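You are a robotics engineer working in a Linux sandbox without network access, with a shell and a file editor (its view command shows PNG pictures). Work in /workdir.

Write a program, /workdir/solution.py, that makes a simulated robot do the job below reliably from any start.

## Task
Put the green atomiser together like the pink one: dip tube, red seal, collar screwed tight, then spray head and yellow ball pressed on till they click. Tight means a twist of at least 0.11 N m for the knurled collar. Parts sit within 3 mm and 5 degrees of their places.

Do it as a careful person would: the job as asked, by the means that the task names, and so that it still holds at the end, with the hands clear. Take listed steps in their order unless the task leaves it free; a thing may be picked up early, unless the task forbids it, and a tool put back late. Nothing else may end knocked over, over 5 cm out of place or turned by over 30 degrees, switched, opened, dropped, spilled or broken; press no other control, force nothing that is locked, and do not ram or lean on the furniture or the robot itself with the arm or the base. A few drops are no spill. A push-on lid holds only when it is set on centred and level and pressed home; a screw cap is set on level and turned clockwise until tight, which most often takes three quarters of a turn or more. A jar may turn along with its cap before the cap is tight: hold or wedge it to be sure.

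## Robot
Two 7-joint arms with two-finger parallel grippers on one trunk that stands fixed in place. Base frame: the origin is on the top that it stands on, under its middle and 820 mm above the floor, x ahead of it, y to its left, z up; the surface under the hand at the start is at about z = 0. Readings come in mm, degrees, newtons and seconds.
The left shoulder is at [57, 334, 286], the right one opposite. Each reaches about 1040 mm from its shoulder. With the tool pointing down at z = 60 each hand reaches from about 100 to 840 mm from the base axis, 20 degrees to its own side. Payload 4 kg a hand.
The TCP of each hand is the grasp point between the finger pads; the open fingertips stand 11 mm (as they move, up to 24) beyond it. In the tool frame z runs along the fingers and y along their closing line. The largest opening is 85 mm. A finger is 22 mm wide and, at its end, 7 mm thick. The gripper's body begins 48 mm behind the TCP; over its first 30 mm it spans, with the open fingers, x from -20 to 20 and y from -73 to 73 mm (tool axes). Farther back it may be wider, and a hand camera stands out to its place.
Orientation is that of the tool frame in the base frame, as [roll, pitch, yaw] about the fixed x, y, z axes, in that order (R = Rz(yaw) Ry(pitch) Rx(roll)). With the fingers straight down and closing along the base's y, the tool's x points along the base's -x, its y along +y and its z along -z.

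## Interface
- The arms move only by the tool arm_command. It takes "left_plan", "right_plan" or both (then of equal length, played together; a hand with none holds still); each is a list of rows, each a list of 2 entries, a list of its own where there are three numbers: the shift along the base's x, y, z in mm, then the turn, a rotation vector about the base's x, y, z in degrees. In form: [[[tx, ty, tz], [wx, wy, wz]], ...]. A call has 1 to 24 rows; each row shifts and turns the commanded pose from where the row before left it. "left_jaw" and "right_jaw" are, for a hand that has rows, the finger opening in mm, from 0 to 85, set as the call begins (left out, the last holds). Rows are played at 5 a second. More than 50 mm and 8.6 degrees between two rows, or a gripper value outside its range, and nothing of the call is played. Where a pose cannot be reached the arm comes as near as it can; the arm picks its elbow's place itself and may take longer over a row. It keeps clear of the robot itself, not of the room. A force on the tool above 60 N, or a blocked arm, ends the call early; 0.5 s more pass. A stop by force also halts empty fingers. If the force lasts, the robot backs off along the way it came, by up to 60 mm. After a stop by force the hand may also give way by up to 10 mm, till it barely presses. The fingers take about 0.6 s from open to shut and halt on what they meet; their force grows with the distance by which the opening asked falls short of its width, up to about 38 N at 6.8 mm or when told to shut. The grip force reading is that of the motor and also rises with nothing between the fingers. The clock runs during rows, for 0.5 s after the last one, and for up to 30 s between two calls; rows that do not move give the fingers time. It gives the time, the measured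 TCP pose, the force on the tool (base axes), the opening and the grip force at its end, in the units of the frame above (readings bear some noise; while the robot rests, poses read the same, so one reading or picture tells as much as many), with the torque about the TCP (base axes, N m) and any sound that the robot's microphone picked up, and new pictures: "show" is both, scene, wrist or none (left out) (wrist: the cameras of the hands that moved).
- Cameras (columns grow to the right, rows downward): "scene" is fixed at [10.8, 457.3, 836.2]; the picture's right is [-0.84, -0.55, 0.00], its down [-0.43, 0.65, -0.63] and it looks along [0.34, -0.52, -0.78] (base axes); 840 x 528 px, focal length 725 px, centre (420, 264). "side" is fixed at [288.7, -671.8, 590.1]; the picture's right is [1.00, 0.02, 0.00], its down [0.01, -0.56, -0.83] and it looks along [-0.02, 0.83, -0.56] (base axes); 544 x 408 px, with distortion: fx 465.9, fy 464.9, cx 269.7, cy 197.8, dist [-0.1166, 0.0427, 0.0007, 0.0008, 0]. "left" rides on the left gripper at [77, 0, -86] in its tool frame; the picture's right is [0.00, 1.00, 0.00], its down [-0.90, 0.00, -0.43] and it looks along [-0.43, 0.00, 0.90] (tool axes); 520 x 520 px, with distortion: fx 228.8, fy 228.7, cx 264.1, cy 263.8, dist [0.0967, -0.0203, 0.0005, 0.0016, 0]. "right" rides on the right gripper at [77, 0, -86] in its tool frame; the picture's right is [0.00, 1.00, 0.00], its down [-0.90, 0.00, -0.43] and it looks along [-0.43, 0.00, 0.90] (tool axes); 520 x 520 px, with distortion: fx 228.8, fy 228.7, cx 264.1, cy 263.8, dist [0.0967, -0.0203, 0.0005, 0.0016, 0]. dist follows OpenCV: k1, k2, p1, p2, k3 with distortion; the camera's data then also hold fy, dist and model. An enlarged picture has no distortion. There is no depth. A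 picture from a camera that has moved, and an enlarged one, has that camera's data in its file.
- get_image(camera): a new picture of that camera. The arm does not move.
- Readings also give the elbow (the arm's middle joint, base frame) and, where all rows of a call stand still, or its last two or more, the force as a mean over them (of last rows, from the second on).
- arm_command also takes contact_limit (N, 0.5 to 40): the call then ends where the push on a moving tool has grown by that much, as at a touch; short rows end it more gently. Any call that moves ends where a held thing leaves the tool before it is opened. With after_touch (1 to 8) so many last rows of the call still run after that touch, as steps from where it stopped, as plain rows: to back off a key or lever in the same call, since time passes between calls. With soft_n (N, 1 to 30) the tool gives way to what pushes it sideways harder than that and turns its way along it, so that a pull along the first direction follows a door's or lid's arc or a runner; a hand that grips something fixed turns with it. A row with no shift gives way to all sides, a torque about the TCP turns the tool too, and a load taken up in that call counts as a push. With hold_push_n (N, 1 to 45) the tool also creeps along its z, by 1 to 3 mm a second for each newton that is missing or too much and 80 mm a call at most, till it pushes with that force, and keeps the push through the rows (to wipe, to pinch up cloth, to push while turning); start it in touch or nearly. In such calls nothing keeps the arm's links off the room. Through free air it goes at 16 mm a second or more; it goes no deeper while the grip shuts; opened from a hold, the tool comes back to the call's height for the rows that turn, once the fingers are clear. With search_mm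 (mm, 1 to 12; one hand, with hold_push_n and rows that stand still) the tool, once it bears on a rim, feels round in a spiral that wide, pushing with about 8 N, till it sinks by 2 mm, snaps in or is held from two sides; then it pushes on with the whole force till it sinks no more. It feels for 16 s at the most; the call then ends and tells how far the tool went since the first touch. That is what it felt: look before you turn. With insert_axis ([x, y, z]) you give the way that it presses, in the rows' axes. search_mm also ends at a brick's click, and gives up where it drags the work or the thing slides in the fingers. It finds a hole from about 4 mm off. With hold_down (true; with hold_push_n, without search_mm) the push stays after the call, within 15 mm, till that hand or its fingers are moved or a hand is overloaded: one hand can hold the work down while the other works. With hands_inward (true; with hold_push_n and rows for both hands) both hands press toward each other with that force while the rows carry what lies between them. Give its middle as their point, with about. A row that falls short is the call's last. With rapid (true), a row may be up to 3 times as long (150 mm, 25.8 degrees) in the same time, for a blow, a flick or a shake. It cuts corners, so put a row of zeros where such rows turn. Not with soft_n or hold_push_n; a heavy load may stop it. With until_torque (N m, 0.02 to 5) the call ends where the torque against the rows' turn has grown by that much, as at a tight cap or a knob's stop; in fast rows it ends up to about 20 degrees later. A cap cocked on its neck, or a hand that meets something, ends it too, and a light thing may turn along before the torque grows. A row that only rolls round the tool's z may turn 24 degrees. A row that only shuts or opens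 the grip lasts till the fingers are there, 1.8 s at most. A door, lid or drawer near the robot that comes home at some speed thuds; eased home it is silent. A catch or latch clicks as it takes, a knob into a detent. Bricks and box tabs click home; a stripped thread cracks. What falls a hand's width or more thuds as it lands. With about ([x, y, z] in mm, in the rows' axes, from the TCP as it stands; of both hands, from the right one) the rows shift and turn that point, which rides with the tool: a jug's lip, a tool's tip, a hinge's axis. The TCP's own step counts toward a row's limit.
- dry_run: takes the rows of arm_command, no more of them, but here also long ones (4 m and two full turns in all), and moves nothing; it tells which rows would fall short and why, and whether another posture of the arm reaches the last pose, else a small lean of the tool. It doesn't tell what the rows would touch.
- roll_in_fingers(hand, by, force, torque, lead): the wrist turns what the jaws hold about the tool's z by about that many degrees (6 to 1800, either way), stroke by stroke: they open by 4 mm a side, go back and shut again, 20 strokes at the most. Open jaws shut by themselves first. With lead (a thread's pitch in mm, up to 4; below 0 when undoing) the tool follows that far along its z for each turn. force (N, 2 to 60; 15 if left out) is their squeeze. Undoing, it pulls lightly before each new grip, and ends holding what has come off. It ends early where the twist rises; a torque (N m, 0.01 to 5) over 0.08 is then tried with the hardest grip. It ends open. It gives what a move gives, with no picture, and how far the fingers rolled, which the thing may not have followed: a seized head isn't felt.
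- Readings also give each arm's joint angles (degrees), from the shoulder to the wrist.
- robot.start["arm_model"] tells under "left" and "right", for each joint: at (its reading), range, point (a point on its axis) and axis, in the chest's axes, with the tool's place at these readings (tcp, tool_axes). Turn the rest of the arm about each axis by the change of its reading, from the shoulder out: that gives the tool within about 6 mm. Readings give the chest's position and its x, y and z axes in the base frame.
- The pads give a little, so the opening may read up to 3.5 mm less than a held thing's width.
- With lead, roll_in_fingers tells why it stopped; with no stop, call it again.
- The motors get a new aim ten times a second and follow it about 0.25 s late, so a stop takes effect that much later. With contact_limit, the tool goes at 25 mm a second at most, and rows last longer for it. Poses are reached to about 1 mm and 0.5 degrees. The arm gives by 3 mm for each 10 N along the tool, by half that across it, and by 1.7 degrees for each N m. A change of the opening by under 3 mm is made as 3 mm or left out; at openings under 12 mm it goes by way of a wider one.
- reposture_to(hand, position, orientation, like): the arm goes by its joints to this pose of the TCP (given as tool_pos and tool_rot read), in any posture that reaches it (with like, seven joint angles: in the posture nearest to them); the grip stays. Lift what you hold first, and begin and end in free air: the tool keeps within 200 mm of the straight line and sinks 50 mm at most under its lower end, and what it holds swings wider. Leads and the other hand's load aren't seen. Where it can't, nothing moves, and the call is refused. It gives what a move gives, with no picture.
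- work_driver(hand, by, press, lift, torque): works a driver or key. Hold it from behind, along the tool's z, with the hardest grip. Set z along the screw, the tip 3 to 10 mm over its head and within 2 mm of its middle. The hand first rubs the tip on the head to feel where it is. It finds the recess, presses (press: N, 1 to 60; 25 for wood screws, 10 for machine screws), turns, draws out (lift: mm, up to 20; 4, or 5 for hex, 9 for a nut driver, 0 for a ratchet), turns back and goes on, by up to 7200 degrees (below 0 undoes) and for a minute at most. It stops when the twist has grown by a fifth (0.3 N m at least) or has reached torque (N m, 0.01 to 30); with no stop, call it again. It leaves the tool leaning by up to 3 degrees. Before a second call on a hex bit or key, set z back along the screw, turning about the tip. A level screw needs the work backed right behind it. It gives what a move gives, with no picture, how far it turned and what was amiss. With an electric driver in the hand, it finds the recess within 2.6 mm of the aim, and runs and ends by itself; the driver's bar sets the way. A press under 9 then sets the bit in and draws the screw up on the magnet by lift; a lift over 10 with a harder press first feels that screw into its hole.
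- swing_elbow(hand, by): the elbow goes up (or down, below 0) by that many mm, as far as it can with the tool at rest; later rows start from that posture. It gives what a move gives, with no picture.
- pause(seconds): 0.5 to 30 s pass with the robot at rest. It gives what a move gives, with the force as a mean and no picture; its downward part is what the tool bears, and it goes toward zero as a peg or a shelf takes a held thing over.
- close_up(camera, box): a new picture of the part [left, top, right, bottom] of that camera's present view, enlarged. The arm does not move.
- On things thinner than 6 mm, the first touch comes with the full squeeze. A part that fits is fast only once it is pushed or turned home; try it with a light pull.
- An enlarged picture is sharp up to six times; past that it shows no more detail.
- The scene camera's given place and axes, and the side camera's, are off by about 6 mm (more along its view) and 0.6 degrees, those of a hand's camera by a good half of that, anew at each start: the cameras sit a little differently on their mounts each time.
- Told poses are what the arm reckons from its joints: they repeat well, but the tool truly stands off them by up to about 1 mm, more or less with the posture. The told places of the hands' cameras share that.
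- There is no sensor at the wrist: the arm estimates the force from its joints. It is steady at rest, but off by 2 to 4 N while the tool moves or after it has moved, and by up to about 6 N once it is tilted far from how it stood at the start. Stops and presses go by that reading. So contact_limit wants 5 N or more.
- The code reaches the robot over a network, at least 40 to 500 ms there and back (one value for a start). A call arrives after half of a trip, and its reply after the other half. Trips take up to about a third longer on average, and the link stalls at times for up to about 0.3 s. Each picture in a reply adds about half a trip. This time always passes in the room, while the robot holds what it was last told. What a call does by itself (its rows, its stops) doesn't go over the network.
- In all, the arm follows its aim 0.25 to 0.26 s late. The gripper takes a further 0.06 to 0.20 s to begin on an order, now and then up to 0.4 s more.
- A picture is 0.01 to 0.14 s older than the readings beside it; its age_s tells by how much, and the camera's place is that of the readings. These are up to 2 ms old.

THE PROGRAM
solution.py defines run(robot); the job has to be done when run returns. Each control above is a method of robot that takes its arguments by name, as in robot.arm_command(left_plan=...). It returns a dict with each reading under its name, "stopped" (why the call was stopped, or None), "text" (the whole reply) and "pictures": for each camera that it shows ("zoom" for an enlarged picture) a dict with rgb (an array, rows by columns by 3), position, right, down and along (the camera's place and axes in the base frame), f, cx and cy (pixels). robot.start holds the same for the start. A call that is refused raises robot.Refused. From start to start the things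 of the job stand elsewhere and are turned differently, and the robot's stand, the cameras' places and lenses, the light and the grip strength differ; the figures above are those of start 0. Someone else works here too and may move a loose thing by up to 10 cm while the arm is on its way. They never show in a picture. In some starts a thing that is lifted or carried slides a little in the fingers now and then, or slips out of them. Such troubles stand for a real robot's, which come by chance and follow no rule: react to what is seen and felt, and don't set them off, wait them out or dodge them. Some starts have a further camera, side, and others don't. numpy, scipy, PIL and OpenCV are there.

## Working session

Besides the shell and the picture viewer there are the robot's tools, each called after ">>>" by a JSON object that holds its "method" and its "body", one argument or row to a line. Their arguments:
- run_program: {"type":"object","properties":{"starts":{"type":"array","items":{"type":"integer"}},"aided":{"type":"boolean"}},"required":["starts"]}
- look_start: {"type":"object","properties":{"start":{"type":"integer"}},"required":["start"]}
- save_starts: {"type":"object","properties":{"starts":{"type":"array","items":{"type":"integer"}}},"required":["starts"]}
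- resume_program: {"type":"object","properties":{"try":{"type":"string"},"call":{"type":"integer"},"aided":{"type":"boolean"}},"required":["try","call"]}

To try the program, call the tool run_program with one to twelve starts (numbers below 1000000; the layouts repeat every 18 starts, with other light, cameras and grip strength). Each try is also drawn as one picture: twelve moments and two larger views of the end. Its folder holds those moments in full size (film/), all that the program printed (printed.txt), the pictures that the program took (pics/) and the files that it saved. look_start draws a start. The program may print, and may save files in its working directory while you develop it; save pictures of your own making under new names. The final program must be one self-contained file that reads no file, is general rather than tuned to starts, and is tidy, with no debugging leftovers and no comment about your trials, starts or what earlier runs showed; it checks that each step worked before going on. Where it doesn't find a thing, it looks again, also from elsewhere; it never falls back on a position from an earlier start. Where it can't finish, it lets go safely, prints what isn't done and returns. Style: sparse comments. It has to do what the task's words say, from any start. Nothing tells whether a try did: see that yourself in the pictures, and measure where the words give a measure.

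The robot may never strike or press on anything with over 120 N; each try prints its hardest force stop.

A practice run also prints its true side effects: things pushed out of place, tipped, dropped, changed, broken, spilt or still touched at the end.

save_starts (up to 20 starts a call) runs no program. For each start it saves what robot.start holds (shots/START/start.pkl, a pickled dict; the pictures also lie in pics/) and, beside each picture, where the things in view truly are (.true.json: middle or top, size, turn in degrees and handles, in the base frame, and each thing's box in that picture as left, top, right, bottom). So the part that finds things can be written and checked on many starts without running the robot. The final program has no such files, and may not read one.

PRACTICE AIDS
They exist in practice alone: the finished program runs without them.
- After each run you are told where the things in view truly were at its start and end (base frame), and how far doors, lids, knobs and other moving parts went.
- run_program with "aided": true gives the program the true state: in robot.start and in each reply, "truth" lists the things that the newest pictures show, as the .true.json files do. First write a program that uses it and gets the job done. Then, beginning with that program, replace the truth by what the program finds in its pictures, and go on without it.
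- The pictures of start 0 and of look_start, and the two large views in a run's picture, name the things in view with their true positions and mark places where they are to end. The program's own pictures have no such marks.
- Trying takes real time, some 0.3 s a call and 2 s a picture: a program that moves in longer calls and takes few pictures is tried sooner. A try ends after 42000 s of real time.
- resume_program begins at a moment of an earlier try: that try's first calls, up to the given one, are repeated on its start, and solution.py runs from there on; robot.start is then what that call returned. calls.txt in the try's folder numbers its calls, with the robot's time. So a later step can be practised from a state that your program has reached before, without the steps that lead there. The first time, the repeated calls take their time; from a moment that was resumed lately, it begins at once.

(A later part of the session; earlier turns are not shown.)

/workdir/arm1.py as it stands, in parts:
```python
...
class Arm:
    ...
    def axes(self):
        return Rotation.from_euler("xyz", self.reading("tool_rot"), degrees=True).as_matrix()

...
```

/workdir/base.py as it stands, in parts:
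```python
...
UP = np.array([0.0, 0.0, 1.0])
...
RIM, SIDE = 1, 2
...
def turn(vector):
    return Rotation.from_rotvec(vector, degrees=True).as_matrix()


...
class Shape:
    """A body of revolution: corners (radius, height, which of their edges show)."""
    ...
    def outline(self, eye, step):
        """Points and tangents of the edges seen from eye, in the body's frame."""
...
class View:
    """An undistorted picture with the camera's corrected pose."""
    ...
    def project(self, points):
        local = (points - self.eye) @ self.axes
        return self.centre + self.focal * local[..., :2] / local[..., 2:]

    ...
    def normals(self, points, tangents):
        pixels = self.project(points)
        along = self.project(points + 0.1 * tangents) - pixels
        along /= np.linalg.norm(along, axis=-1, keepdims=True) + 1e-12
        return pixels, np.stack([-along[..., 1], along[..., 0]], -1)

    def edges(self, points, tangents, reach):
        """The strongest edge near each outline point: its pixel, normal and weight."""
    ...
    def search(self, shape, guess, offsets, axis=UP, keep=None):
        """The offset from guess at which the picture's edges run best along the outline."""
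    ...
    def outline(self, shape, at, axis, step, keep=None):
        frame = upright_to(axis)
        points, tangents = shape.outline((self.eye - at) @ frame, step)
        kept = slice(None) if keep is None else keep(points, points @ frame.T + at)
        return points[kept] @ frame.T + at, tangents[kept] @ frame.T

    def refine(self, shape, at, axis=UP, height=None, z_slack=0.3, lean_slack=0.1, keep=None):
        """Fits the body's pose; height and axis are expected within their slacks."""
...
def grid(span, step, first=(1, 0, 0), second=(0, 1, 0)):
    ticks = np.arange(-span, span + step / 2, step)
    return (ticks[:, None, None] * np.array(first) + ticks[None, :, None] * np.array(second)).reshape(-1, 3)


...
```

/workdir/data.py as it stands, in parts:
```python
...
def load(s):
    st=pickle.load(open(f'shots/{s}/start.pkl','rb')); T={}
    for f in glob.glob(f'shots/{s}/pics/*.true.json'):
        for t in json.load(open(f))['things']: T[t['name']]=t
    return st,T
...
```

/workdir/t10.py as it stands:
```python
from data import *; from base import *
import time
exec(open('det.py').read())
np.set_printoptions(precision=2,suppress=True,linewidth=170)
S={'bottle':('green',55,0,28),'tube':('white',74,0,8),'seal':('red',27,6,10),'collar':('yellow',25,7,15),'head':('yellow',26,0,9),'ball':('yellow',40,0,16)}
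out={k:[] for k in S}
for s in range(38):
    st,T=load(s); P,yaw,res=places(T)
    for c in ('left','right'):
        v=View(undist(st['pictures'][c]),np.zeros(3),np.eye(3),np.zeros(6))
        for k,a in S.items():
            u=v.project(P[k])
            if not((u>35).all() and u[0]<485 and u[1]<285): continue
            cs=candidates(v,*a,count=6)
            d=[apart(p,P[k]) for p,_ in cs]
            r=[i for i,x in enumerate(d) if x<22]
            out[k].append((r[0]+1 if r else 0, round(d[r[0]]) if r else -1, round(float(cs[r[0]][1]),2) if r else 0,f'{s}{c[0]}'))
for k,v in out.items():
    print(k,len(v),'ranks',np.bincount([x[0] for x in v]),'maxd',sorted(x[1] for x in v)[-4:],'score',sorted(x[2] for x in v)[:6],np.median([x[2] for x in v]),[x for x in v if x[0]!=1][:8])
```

View /workdir/v/a.png

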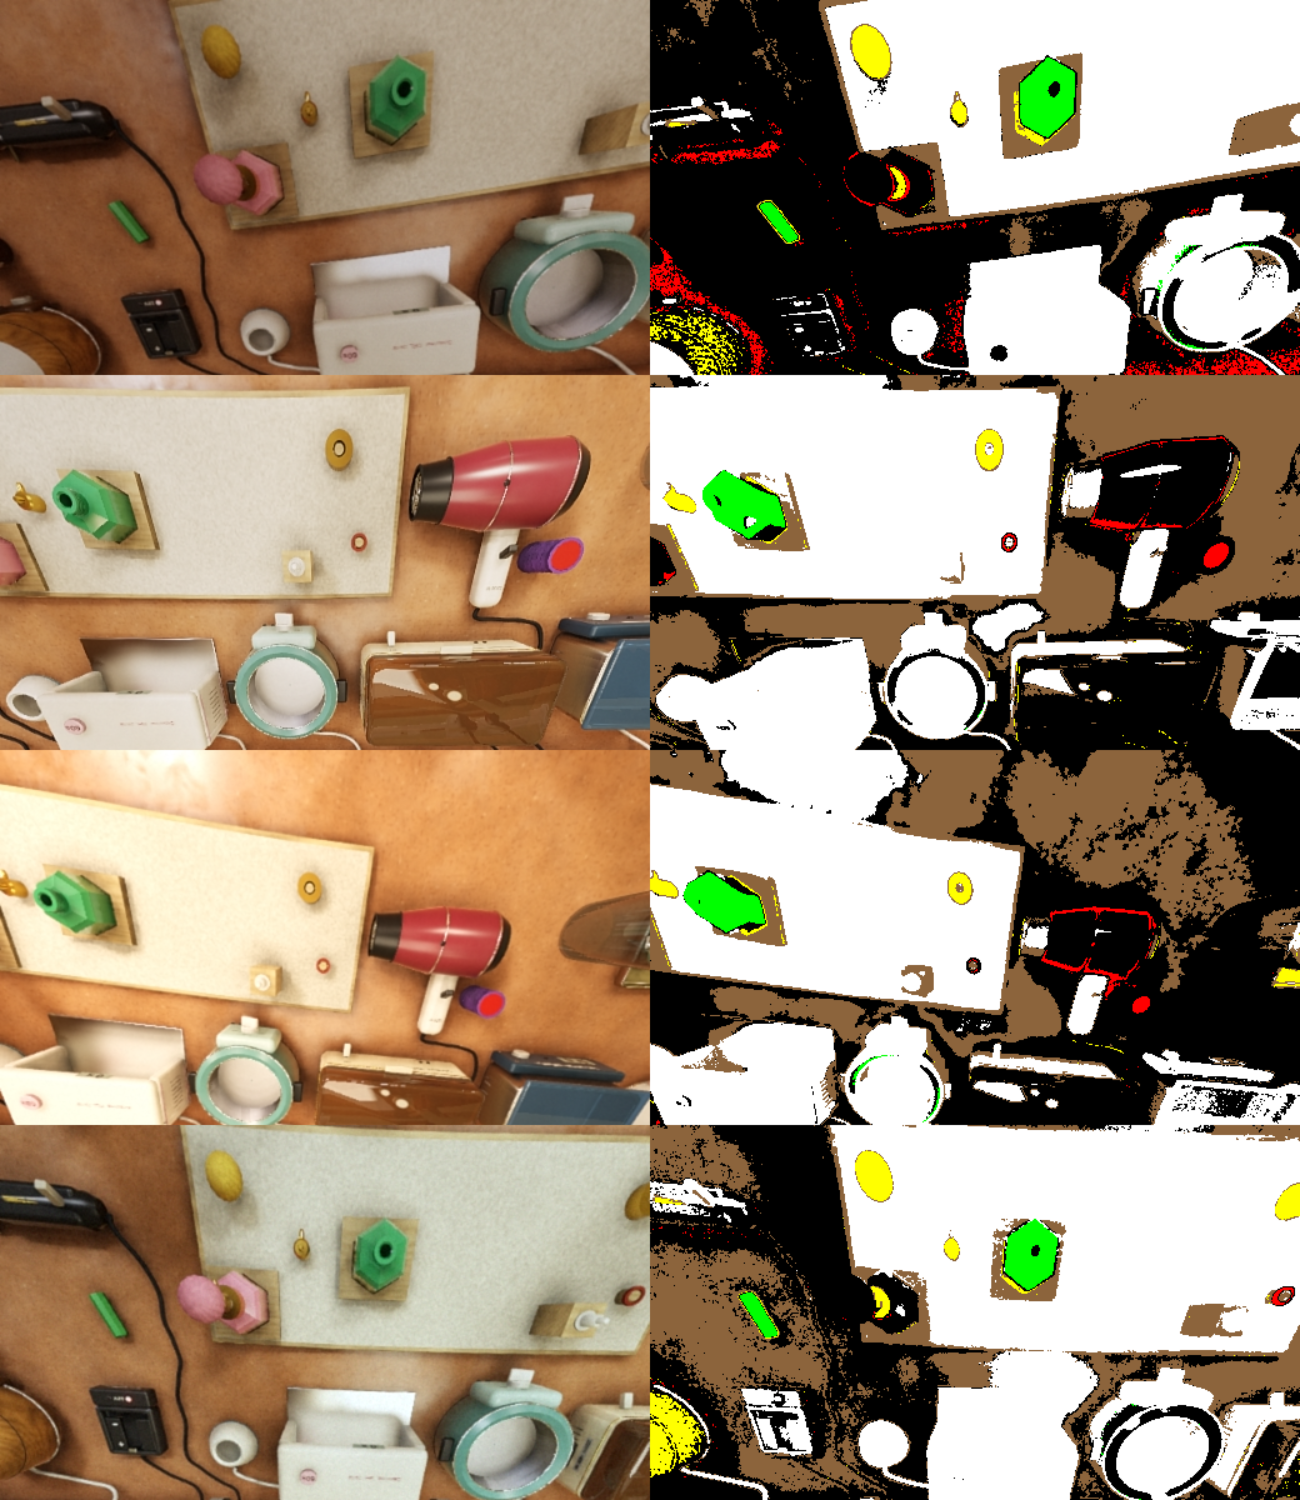

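```bash
cd /workdir && cat > det.py <<'E'

def colours(rgb):
    logs = np.log(rgb.astype(np.float32) + 4)
    warm, gold = logs[..., 0] - logs[..., 1], logs[..., 1] - logs[..., 2]
    lit = rgb.max(-1) > 35
    return {"green": lit & (warm < -0.2) & (gold > 0.2),
            "red": lit & (warm > 0.55) & (warm > gold) & (gold > 0.1),
            "yellow": lit & (warm > 0.05) & (gold > warm + 0.33),
            "white": (rgb.max(-1) > 70) & (np.abs(warm) < 0.22) & (np.abs(gold) < 0.36),
            "wood": np.clip(gold, 0, 0.45) * (warm < 0.33) * (gold < 0.8)}


def ring_mean(mask, inner, outer):
    ticks = np.arange(-int(outer), int(outer) + 1)
    radius = np.hypot(*np.meshgrid(ticks, ticks))
    kernel = ((radius >= inner) & (radius <= outer)).astype(np.float32)
    return cv2.filter2D(mask.astype(np.float32), -1, kernel / kernel.sum(), borderType=cv2.BORDER_CONSTANT)


def candidates(view, colour, z, inner, outer, count=4):
    xs, ys = np.meshgrid(np.arange(80.0, 520), np.arange(-420.0, 450))
    points = np.dstack([xs, ys, np.full_like(xs, z)])
    ahead = (points - view.eye) @ view.axes[:, 2] > 20
    pixels = np.where(ahead[..., None], view.project(points), -1).astype(np.float32)
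    masks = colours(cv2.remap(view.rgb, pixels, None, cv2.INTER_LINEAR))
    score = ring_mean(masks[colour], inner, outer)
    if colour == "white":
        centre, block, beyond = (ring_mean(masks["wood"], *band) for band in ((0, 8), (11, 18), (26, 45)))
        score *= 8 * (block - np.maximum(centre, beyond))
    else:
        score -= ring_mean(masks[colour], 1.1 * outer + 2, 1.1 * outer + 8)
        if inner:
            score -= 0.3 * ring_mean(masks[colour], 0, inner - 2)
    score *= 0.3 + 0.7 * ring_mean(masks["white"], outer + 15, outer + 30)
    found = []
    while len(found) < count and score.max() > 0.1:
        best = np.unravel_index(score.argmax(), score.shape)
        found.append((points[best], score.max()))
        score[np.hypot(xs - xs[best], ys - ys[best]) < 25] = 0
    return found
E
time python3 t10.py
```

```text
bottle 53 ranks [ 0 53] maxd [8, 10, 18, 19] score [0.47, 0.47, 0.48, 0.5, 0.5, 0.52] 0.79 []
tube 68 ranks [ 1 65  1  0  0  1] maxd [13, 14, 15, 15] score [0, 0.33, 0.49, 0.62, 0.64, 0.68] 0.98 [(0, -1, 0, '4r'), (5, 4, 0.33, '14r'), (2, 3, 0.49, '36r')]
seal 53 ranks [ 2 49  1  1] maxd [9, 9, 9, 11] score [0, 0, 0.18, 0.21, 0.23, 0.41] 0.62 [(2, 1, 0.21, '12l'), (3, 1, 0.18, '33l'), (0, -1, 0, '35l'), (0, -1, 0, '36l')]
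collar 39 ranks [ 0 37  2] maxd [8, 9, 10, 10] score [0.53, 0.55, 0.56, 0.66, 0.67, 0.69] 0.84 [(2, 3, 0.55, '9r'), (2, 4, 0.53, '20r')]
head 44 ranks [ 0 43  1] maxd [9, 10, 10, 11] score [0.68, 0.68, 0.69, 0.72, 0.76, 0.79] 0.865 [(2, 7, 0.69, '1r')]
ball 33 ranks [ 0 31  2] maxd [9, 9, 10, 11] score [0.52, 0.57, 0.67, 0.71, 0.73, 0.73] 0.81 [(2, 1, 0.52, '4l'), (2, 6, 0.76, '6r')]
real	0m35.130s
user	0m34.145s
sys	0m1.737s
```

```bash
cd /workdir && cut -c1-230 runs/011*/printed.txt | sed -n 1,50p
```

```text
149.2 r  {'hold_push_n': 6} [283.2, -52.0, 110.7] [-179.9, -0.1, -149.9] F [-1.7, -1.3, 5.1] Tz 0.06 gap 29.9 38.7  
152.8 r  {'hold_push_n': 6} [282.9, -52.3, 110.0] [180.0, -0.2, 90.0] F [-1.2, -1.7, 6.8] Tz -0.01 gap 29.9 38.9  
154.2 r  {'right_jaw': 40.0} [282.8, -52.3, 109.9] [180.0, -0.2, 90.0] F [-0.5, -0.5, 1.9] Tz 0.01 gap 40.1 0.1  
156.1 r   [282.6, -51.7, 107.5] [180.0, -0.1, -179.9] F [1.8, -0.1, 0.9] Tz 0.03 gap 40.1 0.0  
220.1 r roll_in_fingers {'by': 910, 'force': 20, 'torque': 0.2, 'lead': 2} [283.0, -51.7, 104.3] [-179.9, 0.6, -10.3] F [-0.5, -2.3, 0.0] Tz -0.05 gap 44.9 0.1  ['fingers rolled: 910.0', 'strokes: 6']
222.3 r   [283.4, -51.8, 103.8] [179.9, 0.6, 109.8] F [1.8, -1.2, 0.7] Tz -0.05 gap 44.9 0.1  
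224.0 r  {'right_jaw': 0.0} [282.9, -51.9, 103.8] [179.9, 0.6, 109.7] F [1.6, -1.4, 0.5] Tz -0.02 gap 29.9 38.4  
4 105.4 103.8 -0.1 [None, None] []
8 101.6 103.6 0.02 [-48.0, -92.0] []
12 97.7 103.6 -0.01 [None, None] []
16 93.5 103.6 0.03 [-56.0, -92.0] []
20 89.6 103.6 -0.02 [None, None] []
24 85.5 103.6 -0.06 [-64.0, -92.0] []
28 81.8 103.5 -0.09 [None, None] []
32 77.5 103.5 -0.09 [-72.0, -92.0] []
36 73.6 103.5 -0.01 [None, None] []
40 69.5 103.5 0.02 [-80.0, -92.0] []
44 65.5 103.5 0.04 [None, None] []
48 61.8 103.5 0.02 [-88.0, -92.0] []
52 57.8 103.4 -0.07 [None, None] []
56 53.9 103.4 0.01 [-95.0, -92.0] []
60 50.0 103.4 0.02 [None, None] []
64 45.8 103.4 0.21 [-101.0, -92.0] []
68 41.9 103.4 0.16 [None, None] []
72 37.7 103.4 0.07 [-101.0, -92.0] []
76 34.2 103.4 0.26 [None, None] []
80 30.1 103.4 0.41 [-104.0, -92.0] []
84 26.4 103.4 0.49 [None, None] []
88 22.5 103.4 0.42 [-109.0, -92.0] []
92 18.0 103.4 0.27 [None, None] []
96 14.3 103.4 0.34 [-109.0, -92.0] []
100 10.2 103.4 0.25 [None, None] []
104 6.2 103.4 0.23 [-110.0, -92.0] []
108 1.7 103.4 0.19 [None, None] []
112 -2.2 103.4 0.1 [-110.0, -92.0] []
116 -5.7 103.4 0.39 [None, None] []
120 -9.7 103.4 0.49 [-111.0, -92.0] []
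124 -13.8 103.4 0.52 [None, None] []
128 -17.8 103.4 0.44 [-111.0, -92.0] []
132 -21.9 103.4 0.43 [None, None] []
136 -26.0 103.4 0.34 [-112.0, -92.0] []
140 -29.9 103.4 0.38 [None, None] []
144 -34.4 103.4 0.22 [-112.0, -92.0] []
```

```bash
cd /workdir && cat > vlib.py <<'E'
import pickle, glob, numpy as np, cv2
def loadview(run, n, View):
    d = pickle.load(open(glob.glob(f'runs/{run:03d}*')[0] + f'/view{n:03d}.pkl', 'rb'))
    v = View.__new__(View); v.__dict__.update(d)
    v.tones = cv2.GaussianBlur(np.sqrt(v.rgb.astype(np.float32) + 8) * 16, (0, 0), 0.8)
    return v
def draw(v, pts, im=None, col=(255, 0, 0)):
    im = v.rgb[..., ::-1].copy() if im is None else im
    for u in v.project(pts): cv2.circle(im, tuple(np.round(u * 8).astype(int).tolist()), 6, col, -1, cv2.LINE_AA, 3)
    return im
def sheet(ims, size=400, cols=4, name='v/a.png'):
    ims = [cv2.resize(i, (size, size), interpolation=cv2.INTER_AREA) for i in ims]
    cols = min(cols, len(ims))
    while len(ims) % cols: ims.append(np.zeros_like(ims[0]))
    cv2.imwrite(name, np.vstack([np.hstack(ims[i:i + cols]) for i in range(0, len(ims), cols)]))
E
cat > t12.py <<'E'
from base import *; from vlib import *
np.set_printoptions(precision=2,suppress=True,linewidth=170)
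def joint(make,p0,obs,reach=(8,6,4,4,3),keep=None):
    # obs: view, at, group
    groups=sorted({g for _,_,g in obs}); q=np.r_[p0,np.zeros(2*len(groups))]; n=len(p0)
    for r in reach:
        data=[]
        for v,at,g in obs:
            i=n+2*groups.index(g); a=at+[q[i],q[i+1],0]
            pts,tan=v.outline(make(q[:n]),a,UP,.7,keep and keep(v)); f,nm,w=v.edges(pts,tan,r)
            data.append((v,at,i,f[w>.5],nm[w>.5]))
        from scipy.spatial import cKDTree
        def res(q):
            out=[(q[:n]-p0)*.3]
            for v,at,i,f,nm in data:
                pts,tan=v.outline(make(q[:n]),at+[q[i],q[i+1],0],UP,.35); px,nn=v.normals(pts,tan)
                j=cKDTree(px).query(f)[1]; out.append(((px[j]-f)*nn[j]).sum(1)*np.sign((nn[j]*nm).sum(1))*.3)
            return np.concatenate(out)
        q=least_squares(res,q,loss='soft_l1',f_scale=.5,diff_step=None,x_scale=1,max_nfev=6,jac='2-point').x
    print(q, np.median(np.abs(res(q)))/.3); return q
def ball(p): return Shape([(0,0,0),(p[3],0,RIM|SIDE),(p[3],11.5,0)]+[(p[0]*np.cos(a),p[1]+p[2]*np.sin(a),SIDE) for a in np.radians(np.linspace(-62,86,60))]+[(0,p[1]+p[2],0)])
V=lambda r,n: loadview(r,n,View)
obs=[(V(14,3),np.array([230,-212,12.]),0),(V(15,1),np.array([230,-212,12.]),0),(V(15,2),np.array([230,-212,12.]),0),(V(15,6),np.array([282.3,-52.8,123.4]),1)]
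q=joint(ball,np.array([16.2,29,19.5,6.8]),obs)
ims=[draw(v,v.outline(ball(q),at+[q[4+2*g],q[5+2*g],0],UP,1)[0]) for v,at,g in obs]
def head(p): return Shape([(0,0,0),(p[0],0,RIM|SIDE),(p[0],p[1],RIM|SIDE),(p[2],p[3],RIM),(3,p[3],SIDE),(3,p[5]-1.6,SIDE),(p[4],p[5],RIM),(0,p[5],0)])
obs=[(V(13,3),np.array([276.8,-137.1,12.]),0),(V(12,3),np.array([277.8,-136.8,12.]),1),(V(14,2),np.array([282.1,-52.6,104]),2)]
q=joint(head,np.array([9,17.5,7,19.5,2,28]),obs,(4,3,2,2))
ims+=[draw(v,v.outline(head(q),at+[q[6+2*g],q[7+2*g],0],UP,1)[0]) for v,at,g in obs]
sheet(ims)
E
time python3 t12.py
```

```text
[16.55 28.47 20.14  6.95  0.61  0.74  0.21 -0.5 ] 1.0435410525349396
[ 8.96 16.91  6.96 18.96  1.99 27.4   0.21 -0.03  0.04 -0.22  0.19 -0.05] 0.1612733712878865
real	0m11.408s
user	0m11.433s
sys	0m0.088s
```

View /workdir/v/a.png

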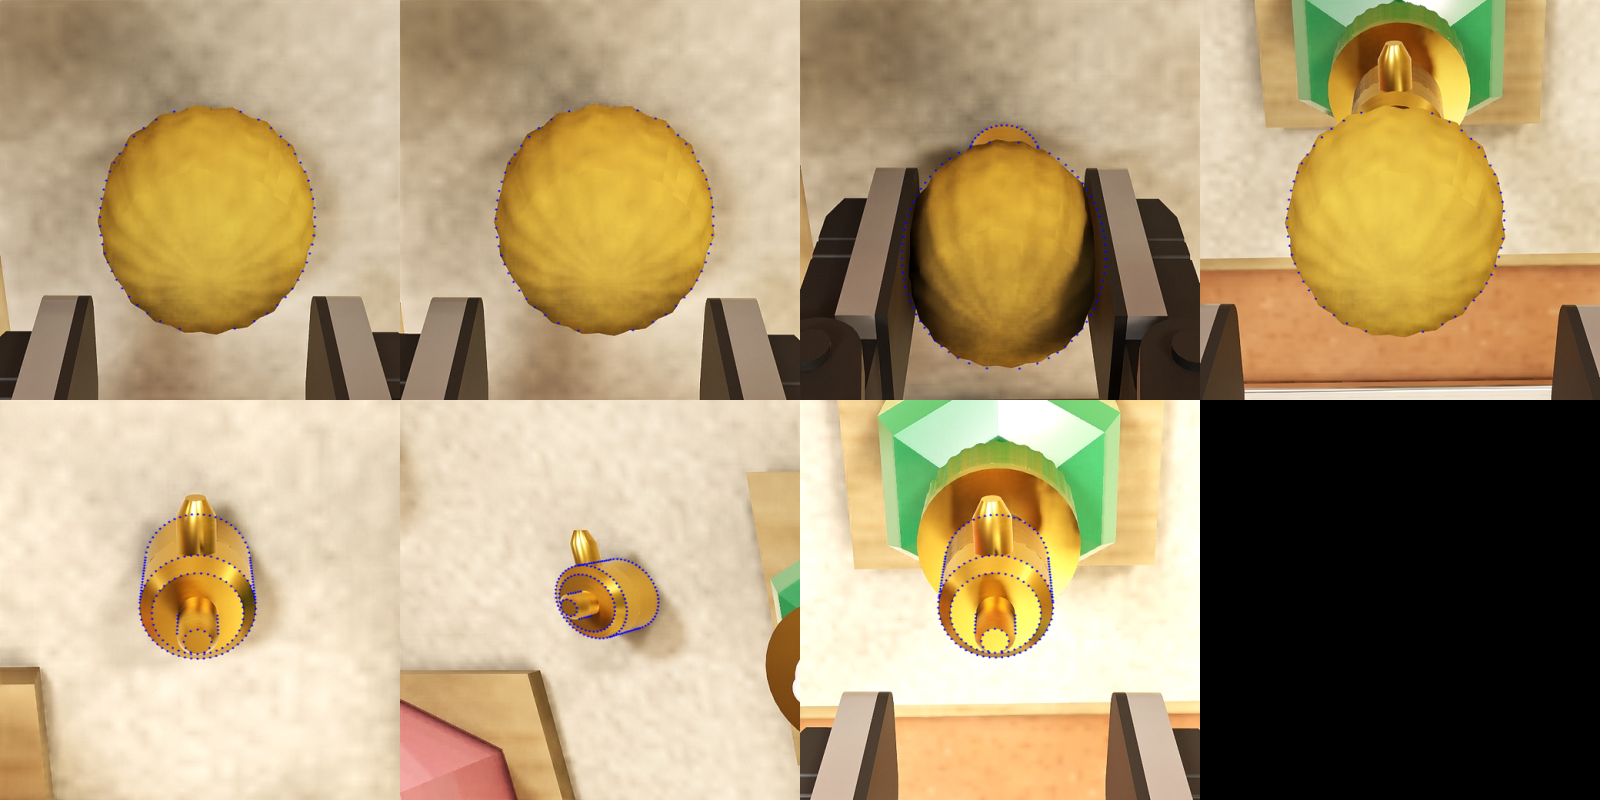

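```bash
cd /workdir && cat > t13.py <<'E'
from base import *; from vlib import *
np.set_printoptions(precision=2,suppress=True,linewidth=170)
V=lambda r,n: loadview(r,n,View)
obs=[(V(13,3),np.array([277.0,-137.1,12.])),(V(12,3),np.array([277.84,-137.0,12.])),(V(14,2),np.array([282.3,-52.65,104]))]
best=[]
for r in (2.5,3.0):
  for sh in (13,14,15):
    for h in (11,12,12.5,13,14):
        N=Shape([(0,9,0),(r,9,SIDE),(r,sh,SIDE),(1.5,17,RIM),(0,17,0)])
        ax=turn(UP*181)[:,0]
        best.append((sum(v.search(N,at+UP*h,np.zeros((1,3)),ax)[1] for v,at in obs),r,sh,h))
best.sort(reverse=True); print(best[:5])
_,r,sh,h=best[0]; N=Shape([(0,9,0),(r,9,SIDE),(r,sh,SIDE),(1.5,17,RIM),(0,17,0)])
ims=[draw(v,v.outline(N,at+UP*h,ax,.7)[0]) for v,at in obs]
for v,at in obs:
    s=[(round(v.search(N,at+UP*h,np.zeros((1,3)),turn(UP*a)[:,0])[1],2),a) for a in list(range(0,360,6))+list(range(176,187))]
    print(sorted(s,reverse=True)[:14])
LT=Shape([(0,-56,0),(2,-56,RIM|SIDE),(2,0,0),(9.5,0,RIM),(9.5,2,RIM),(6,2,0),(6,16.5,0),(5,18,RIM),(3,18,SIDE),(3,26.3,SIDE),(2.1,27.8,RIM),(0,27.8,0)])
for n in (8,9):
    v=V(5,n)
    def keep(local,world):
        p=(world-v.tool_at)@v.tool_axes; e=(v.eye-v.tool_at)@v.tool_axes
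        x=p[:,0]+(e[0]-p[:,0])*(p[:,2]-24.5)/(p[:,2]-e[2])
        return (np.abs(p[:,1])<v.gap/2-.5)|((p[:,2]>24.5)&(x>11.5))
    g=v.tool_at+v.tool_axes@[0,0,28.7]
    at,s=v.search(LT,g,grid(4,.25,v.tool_axes[:,0],v.tool_axes[:,2]),keep=keep)
    f=v.refine(LT,at,z_slack=3,lean_slack=3,keep=keep); print(s,(at-v.tool_at)@v.tool_axes,(f.at-v.tool_at)@v.tool_axes,np.degrees(f.axis@v.tool_axes)[:2],f.support)
    ims.append(draw(v,v.outline(LT,f.at,f.axis,1,keep)[0]))
sheet(ims,520,3)
E
time python3 t13.py
```

```text
[(2.013046207474173, 2.5, 14, 14), (2.0129325455347264, 3.0, 14, 14), (2.0045299018922575, 3.0, 13, 14), (1.9719715917726086, 2.5, 15, 14), (1.955330557499414, 2.5, 13, 14)]
[(0.68, 181), (0.66, 182), (0.63, 180), (0.63, 180), (0.46, 179), (0.43, 183), (0.35, 178), (0.3, 184), (0.2, 185), (0.19, 177), (0.12, 168), (0.11, 186), (0.11, 186), (0.11, 162)]
[(0.73, 181), (0.72, 182), (0.71, 180), (0.71, 180), (0.68, 179), (0.66, 178), (0.65, 183), (0.6, 177), (0.57, 184), (0.53, 185), (0.51, 176), (0.48, 186), (0.48, 186), (0.32, 174)]
[(0.68, 183), (0.66, 182), (0.6, 181), (0.52, 184), (0.48, 180), (0.48, 180), (0.38, 185), (0.34, 179), (0.26, 186), (0.26, 186), (0.25, 178), (0.15, 198), (0.15, 162), (0.14, 168)]
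0.7059589450824096 [-1.5 -0.  30.7] [-0.45 -0.18 29.01] [0.8  0.04] 0.8912413120269775
0.6118615483926426 [-1.25  0.   30.2 ] [-0.43 -0.05 28.79] [ 0.68 -0.03] 0.8592937588691711
real	0m6.296s
user	0m5.418s
sys	0m0.989s
```

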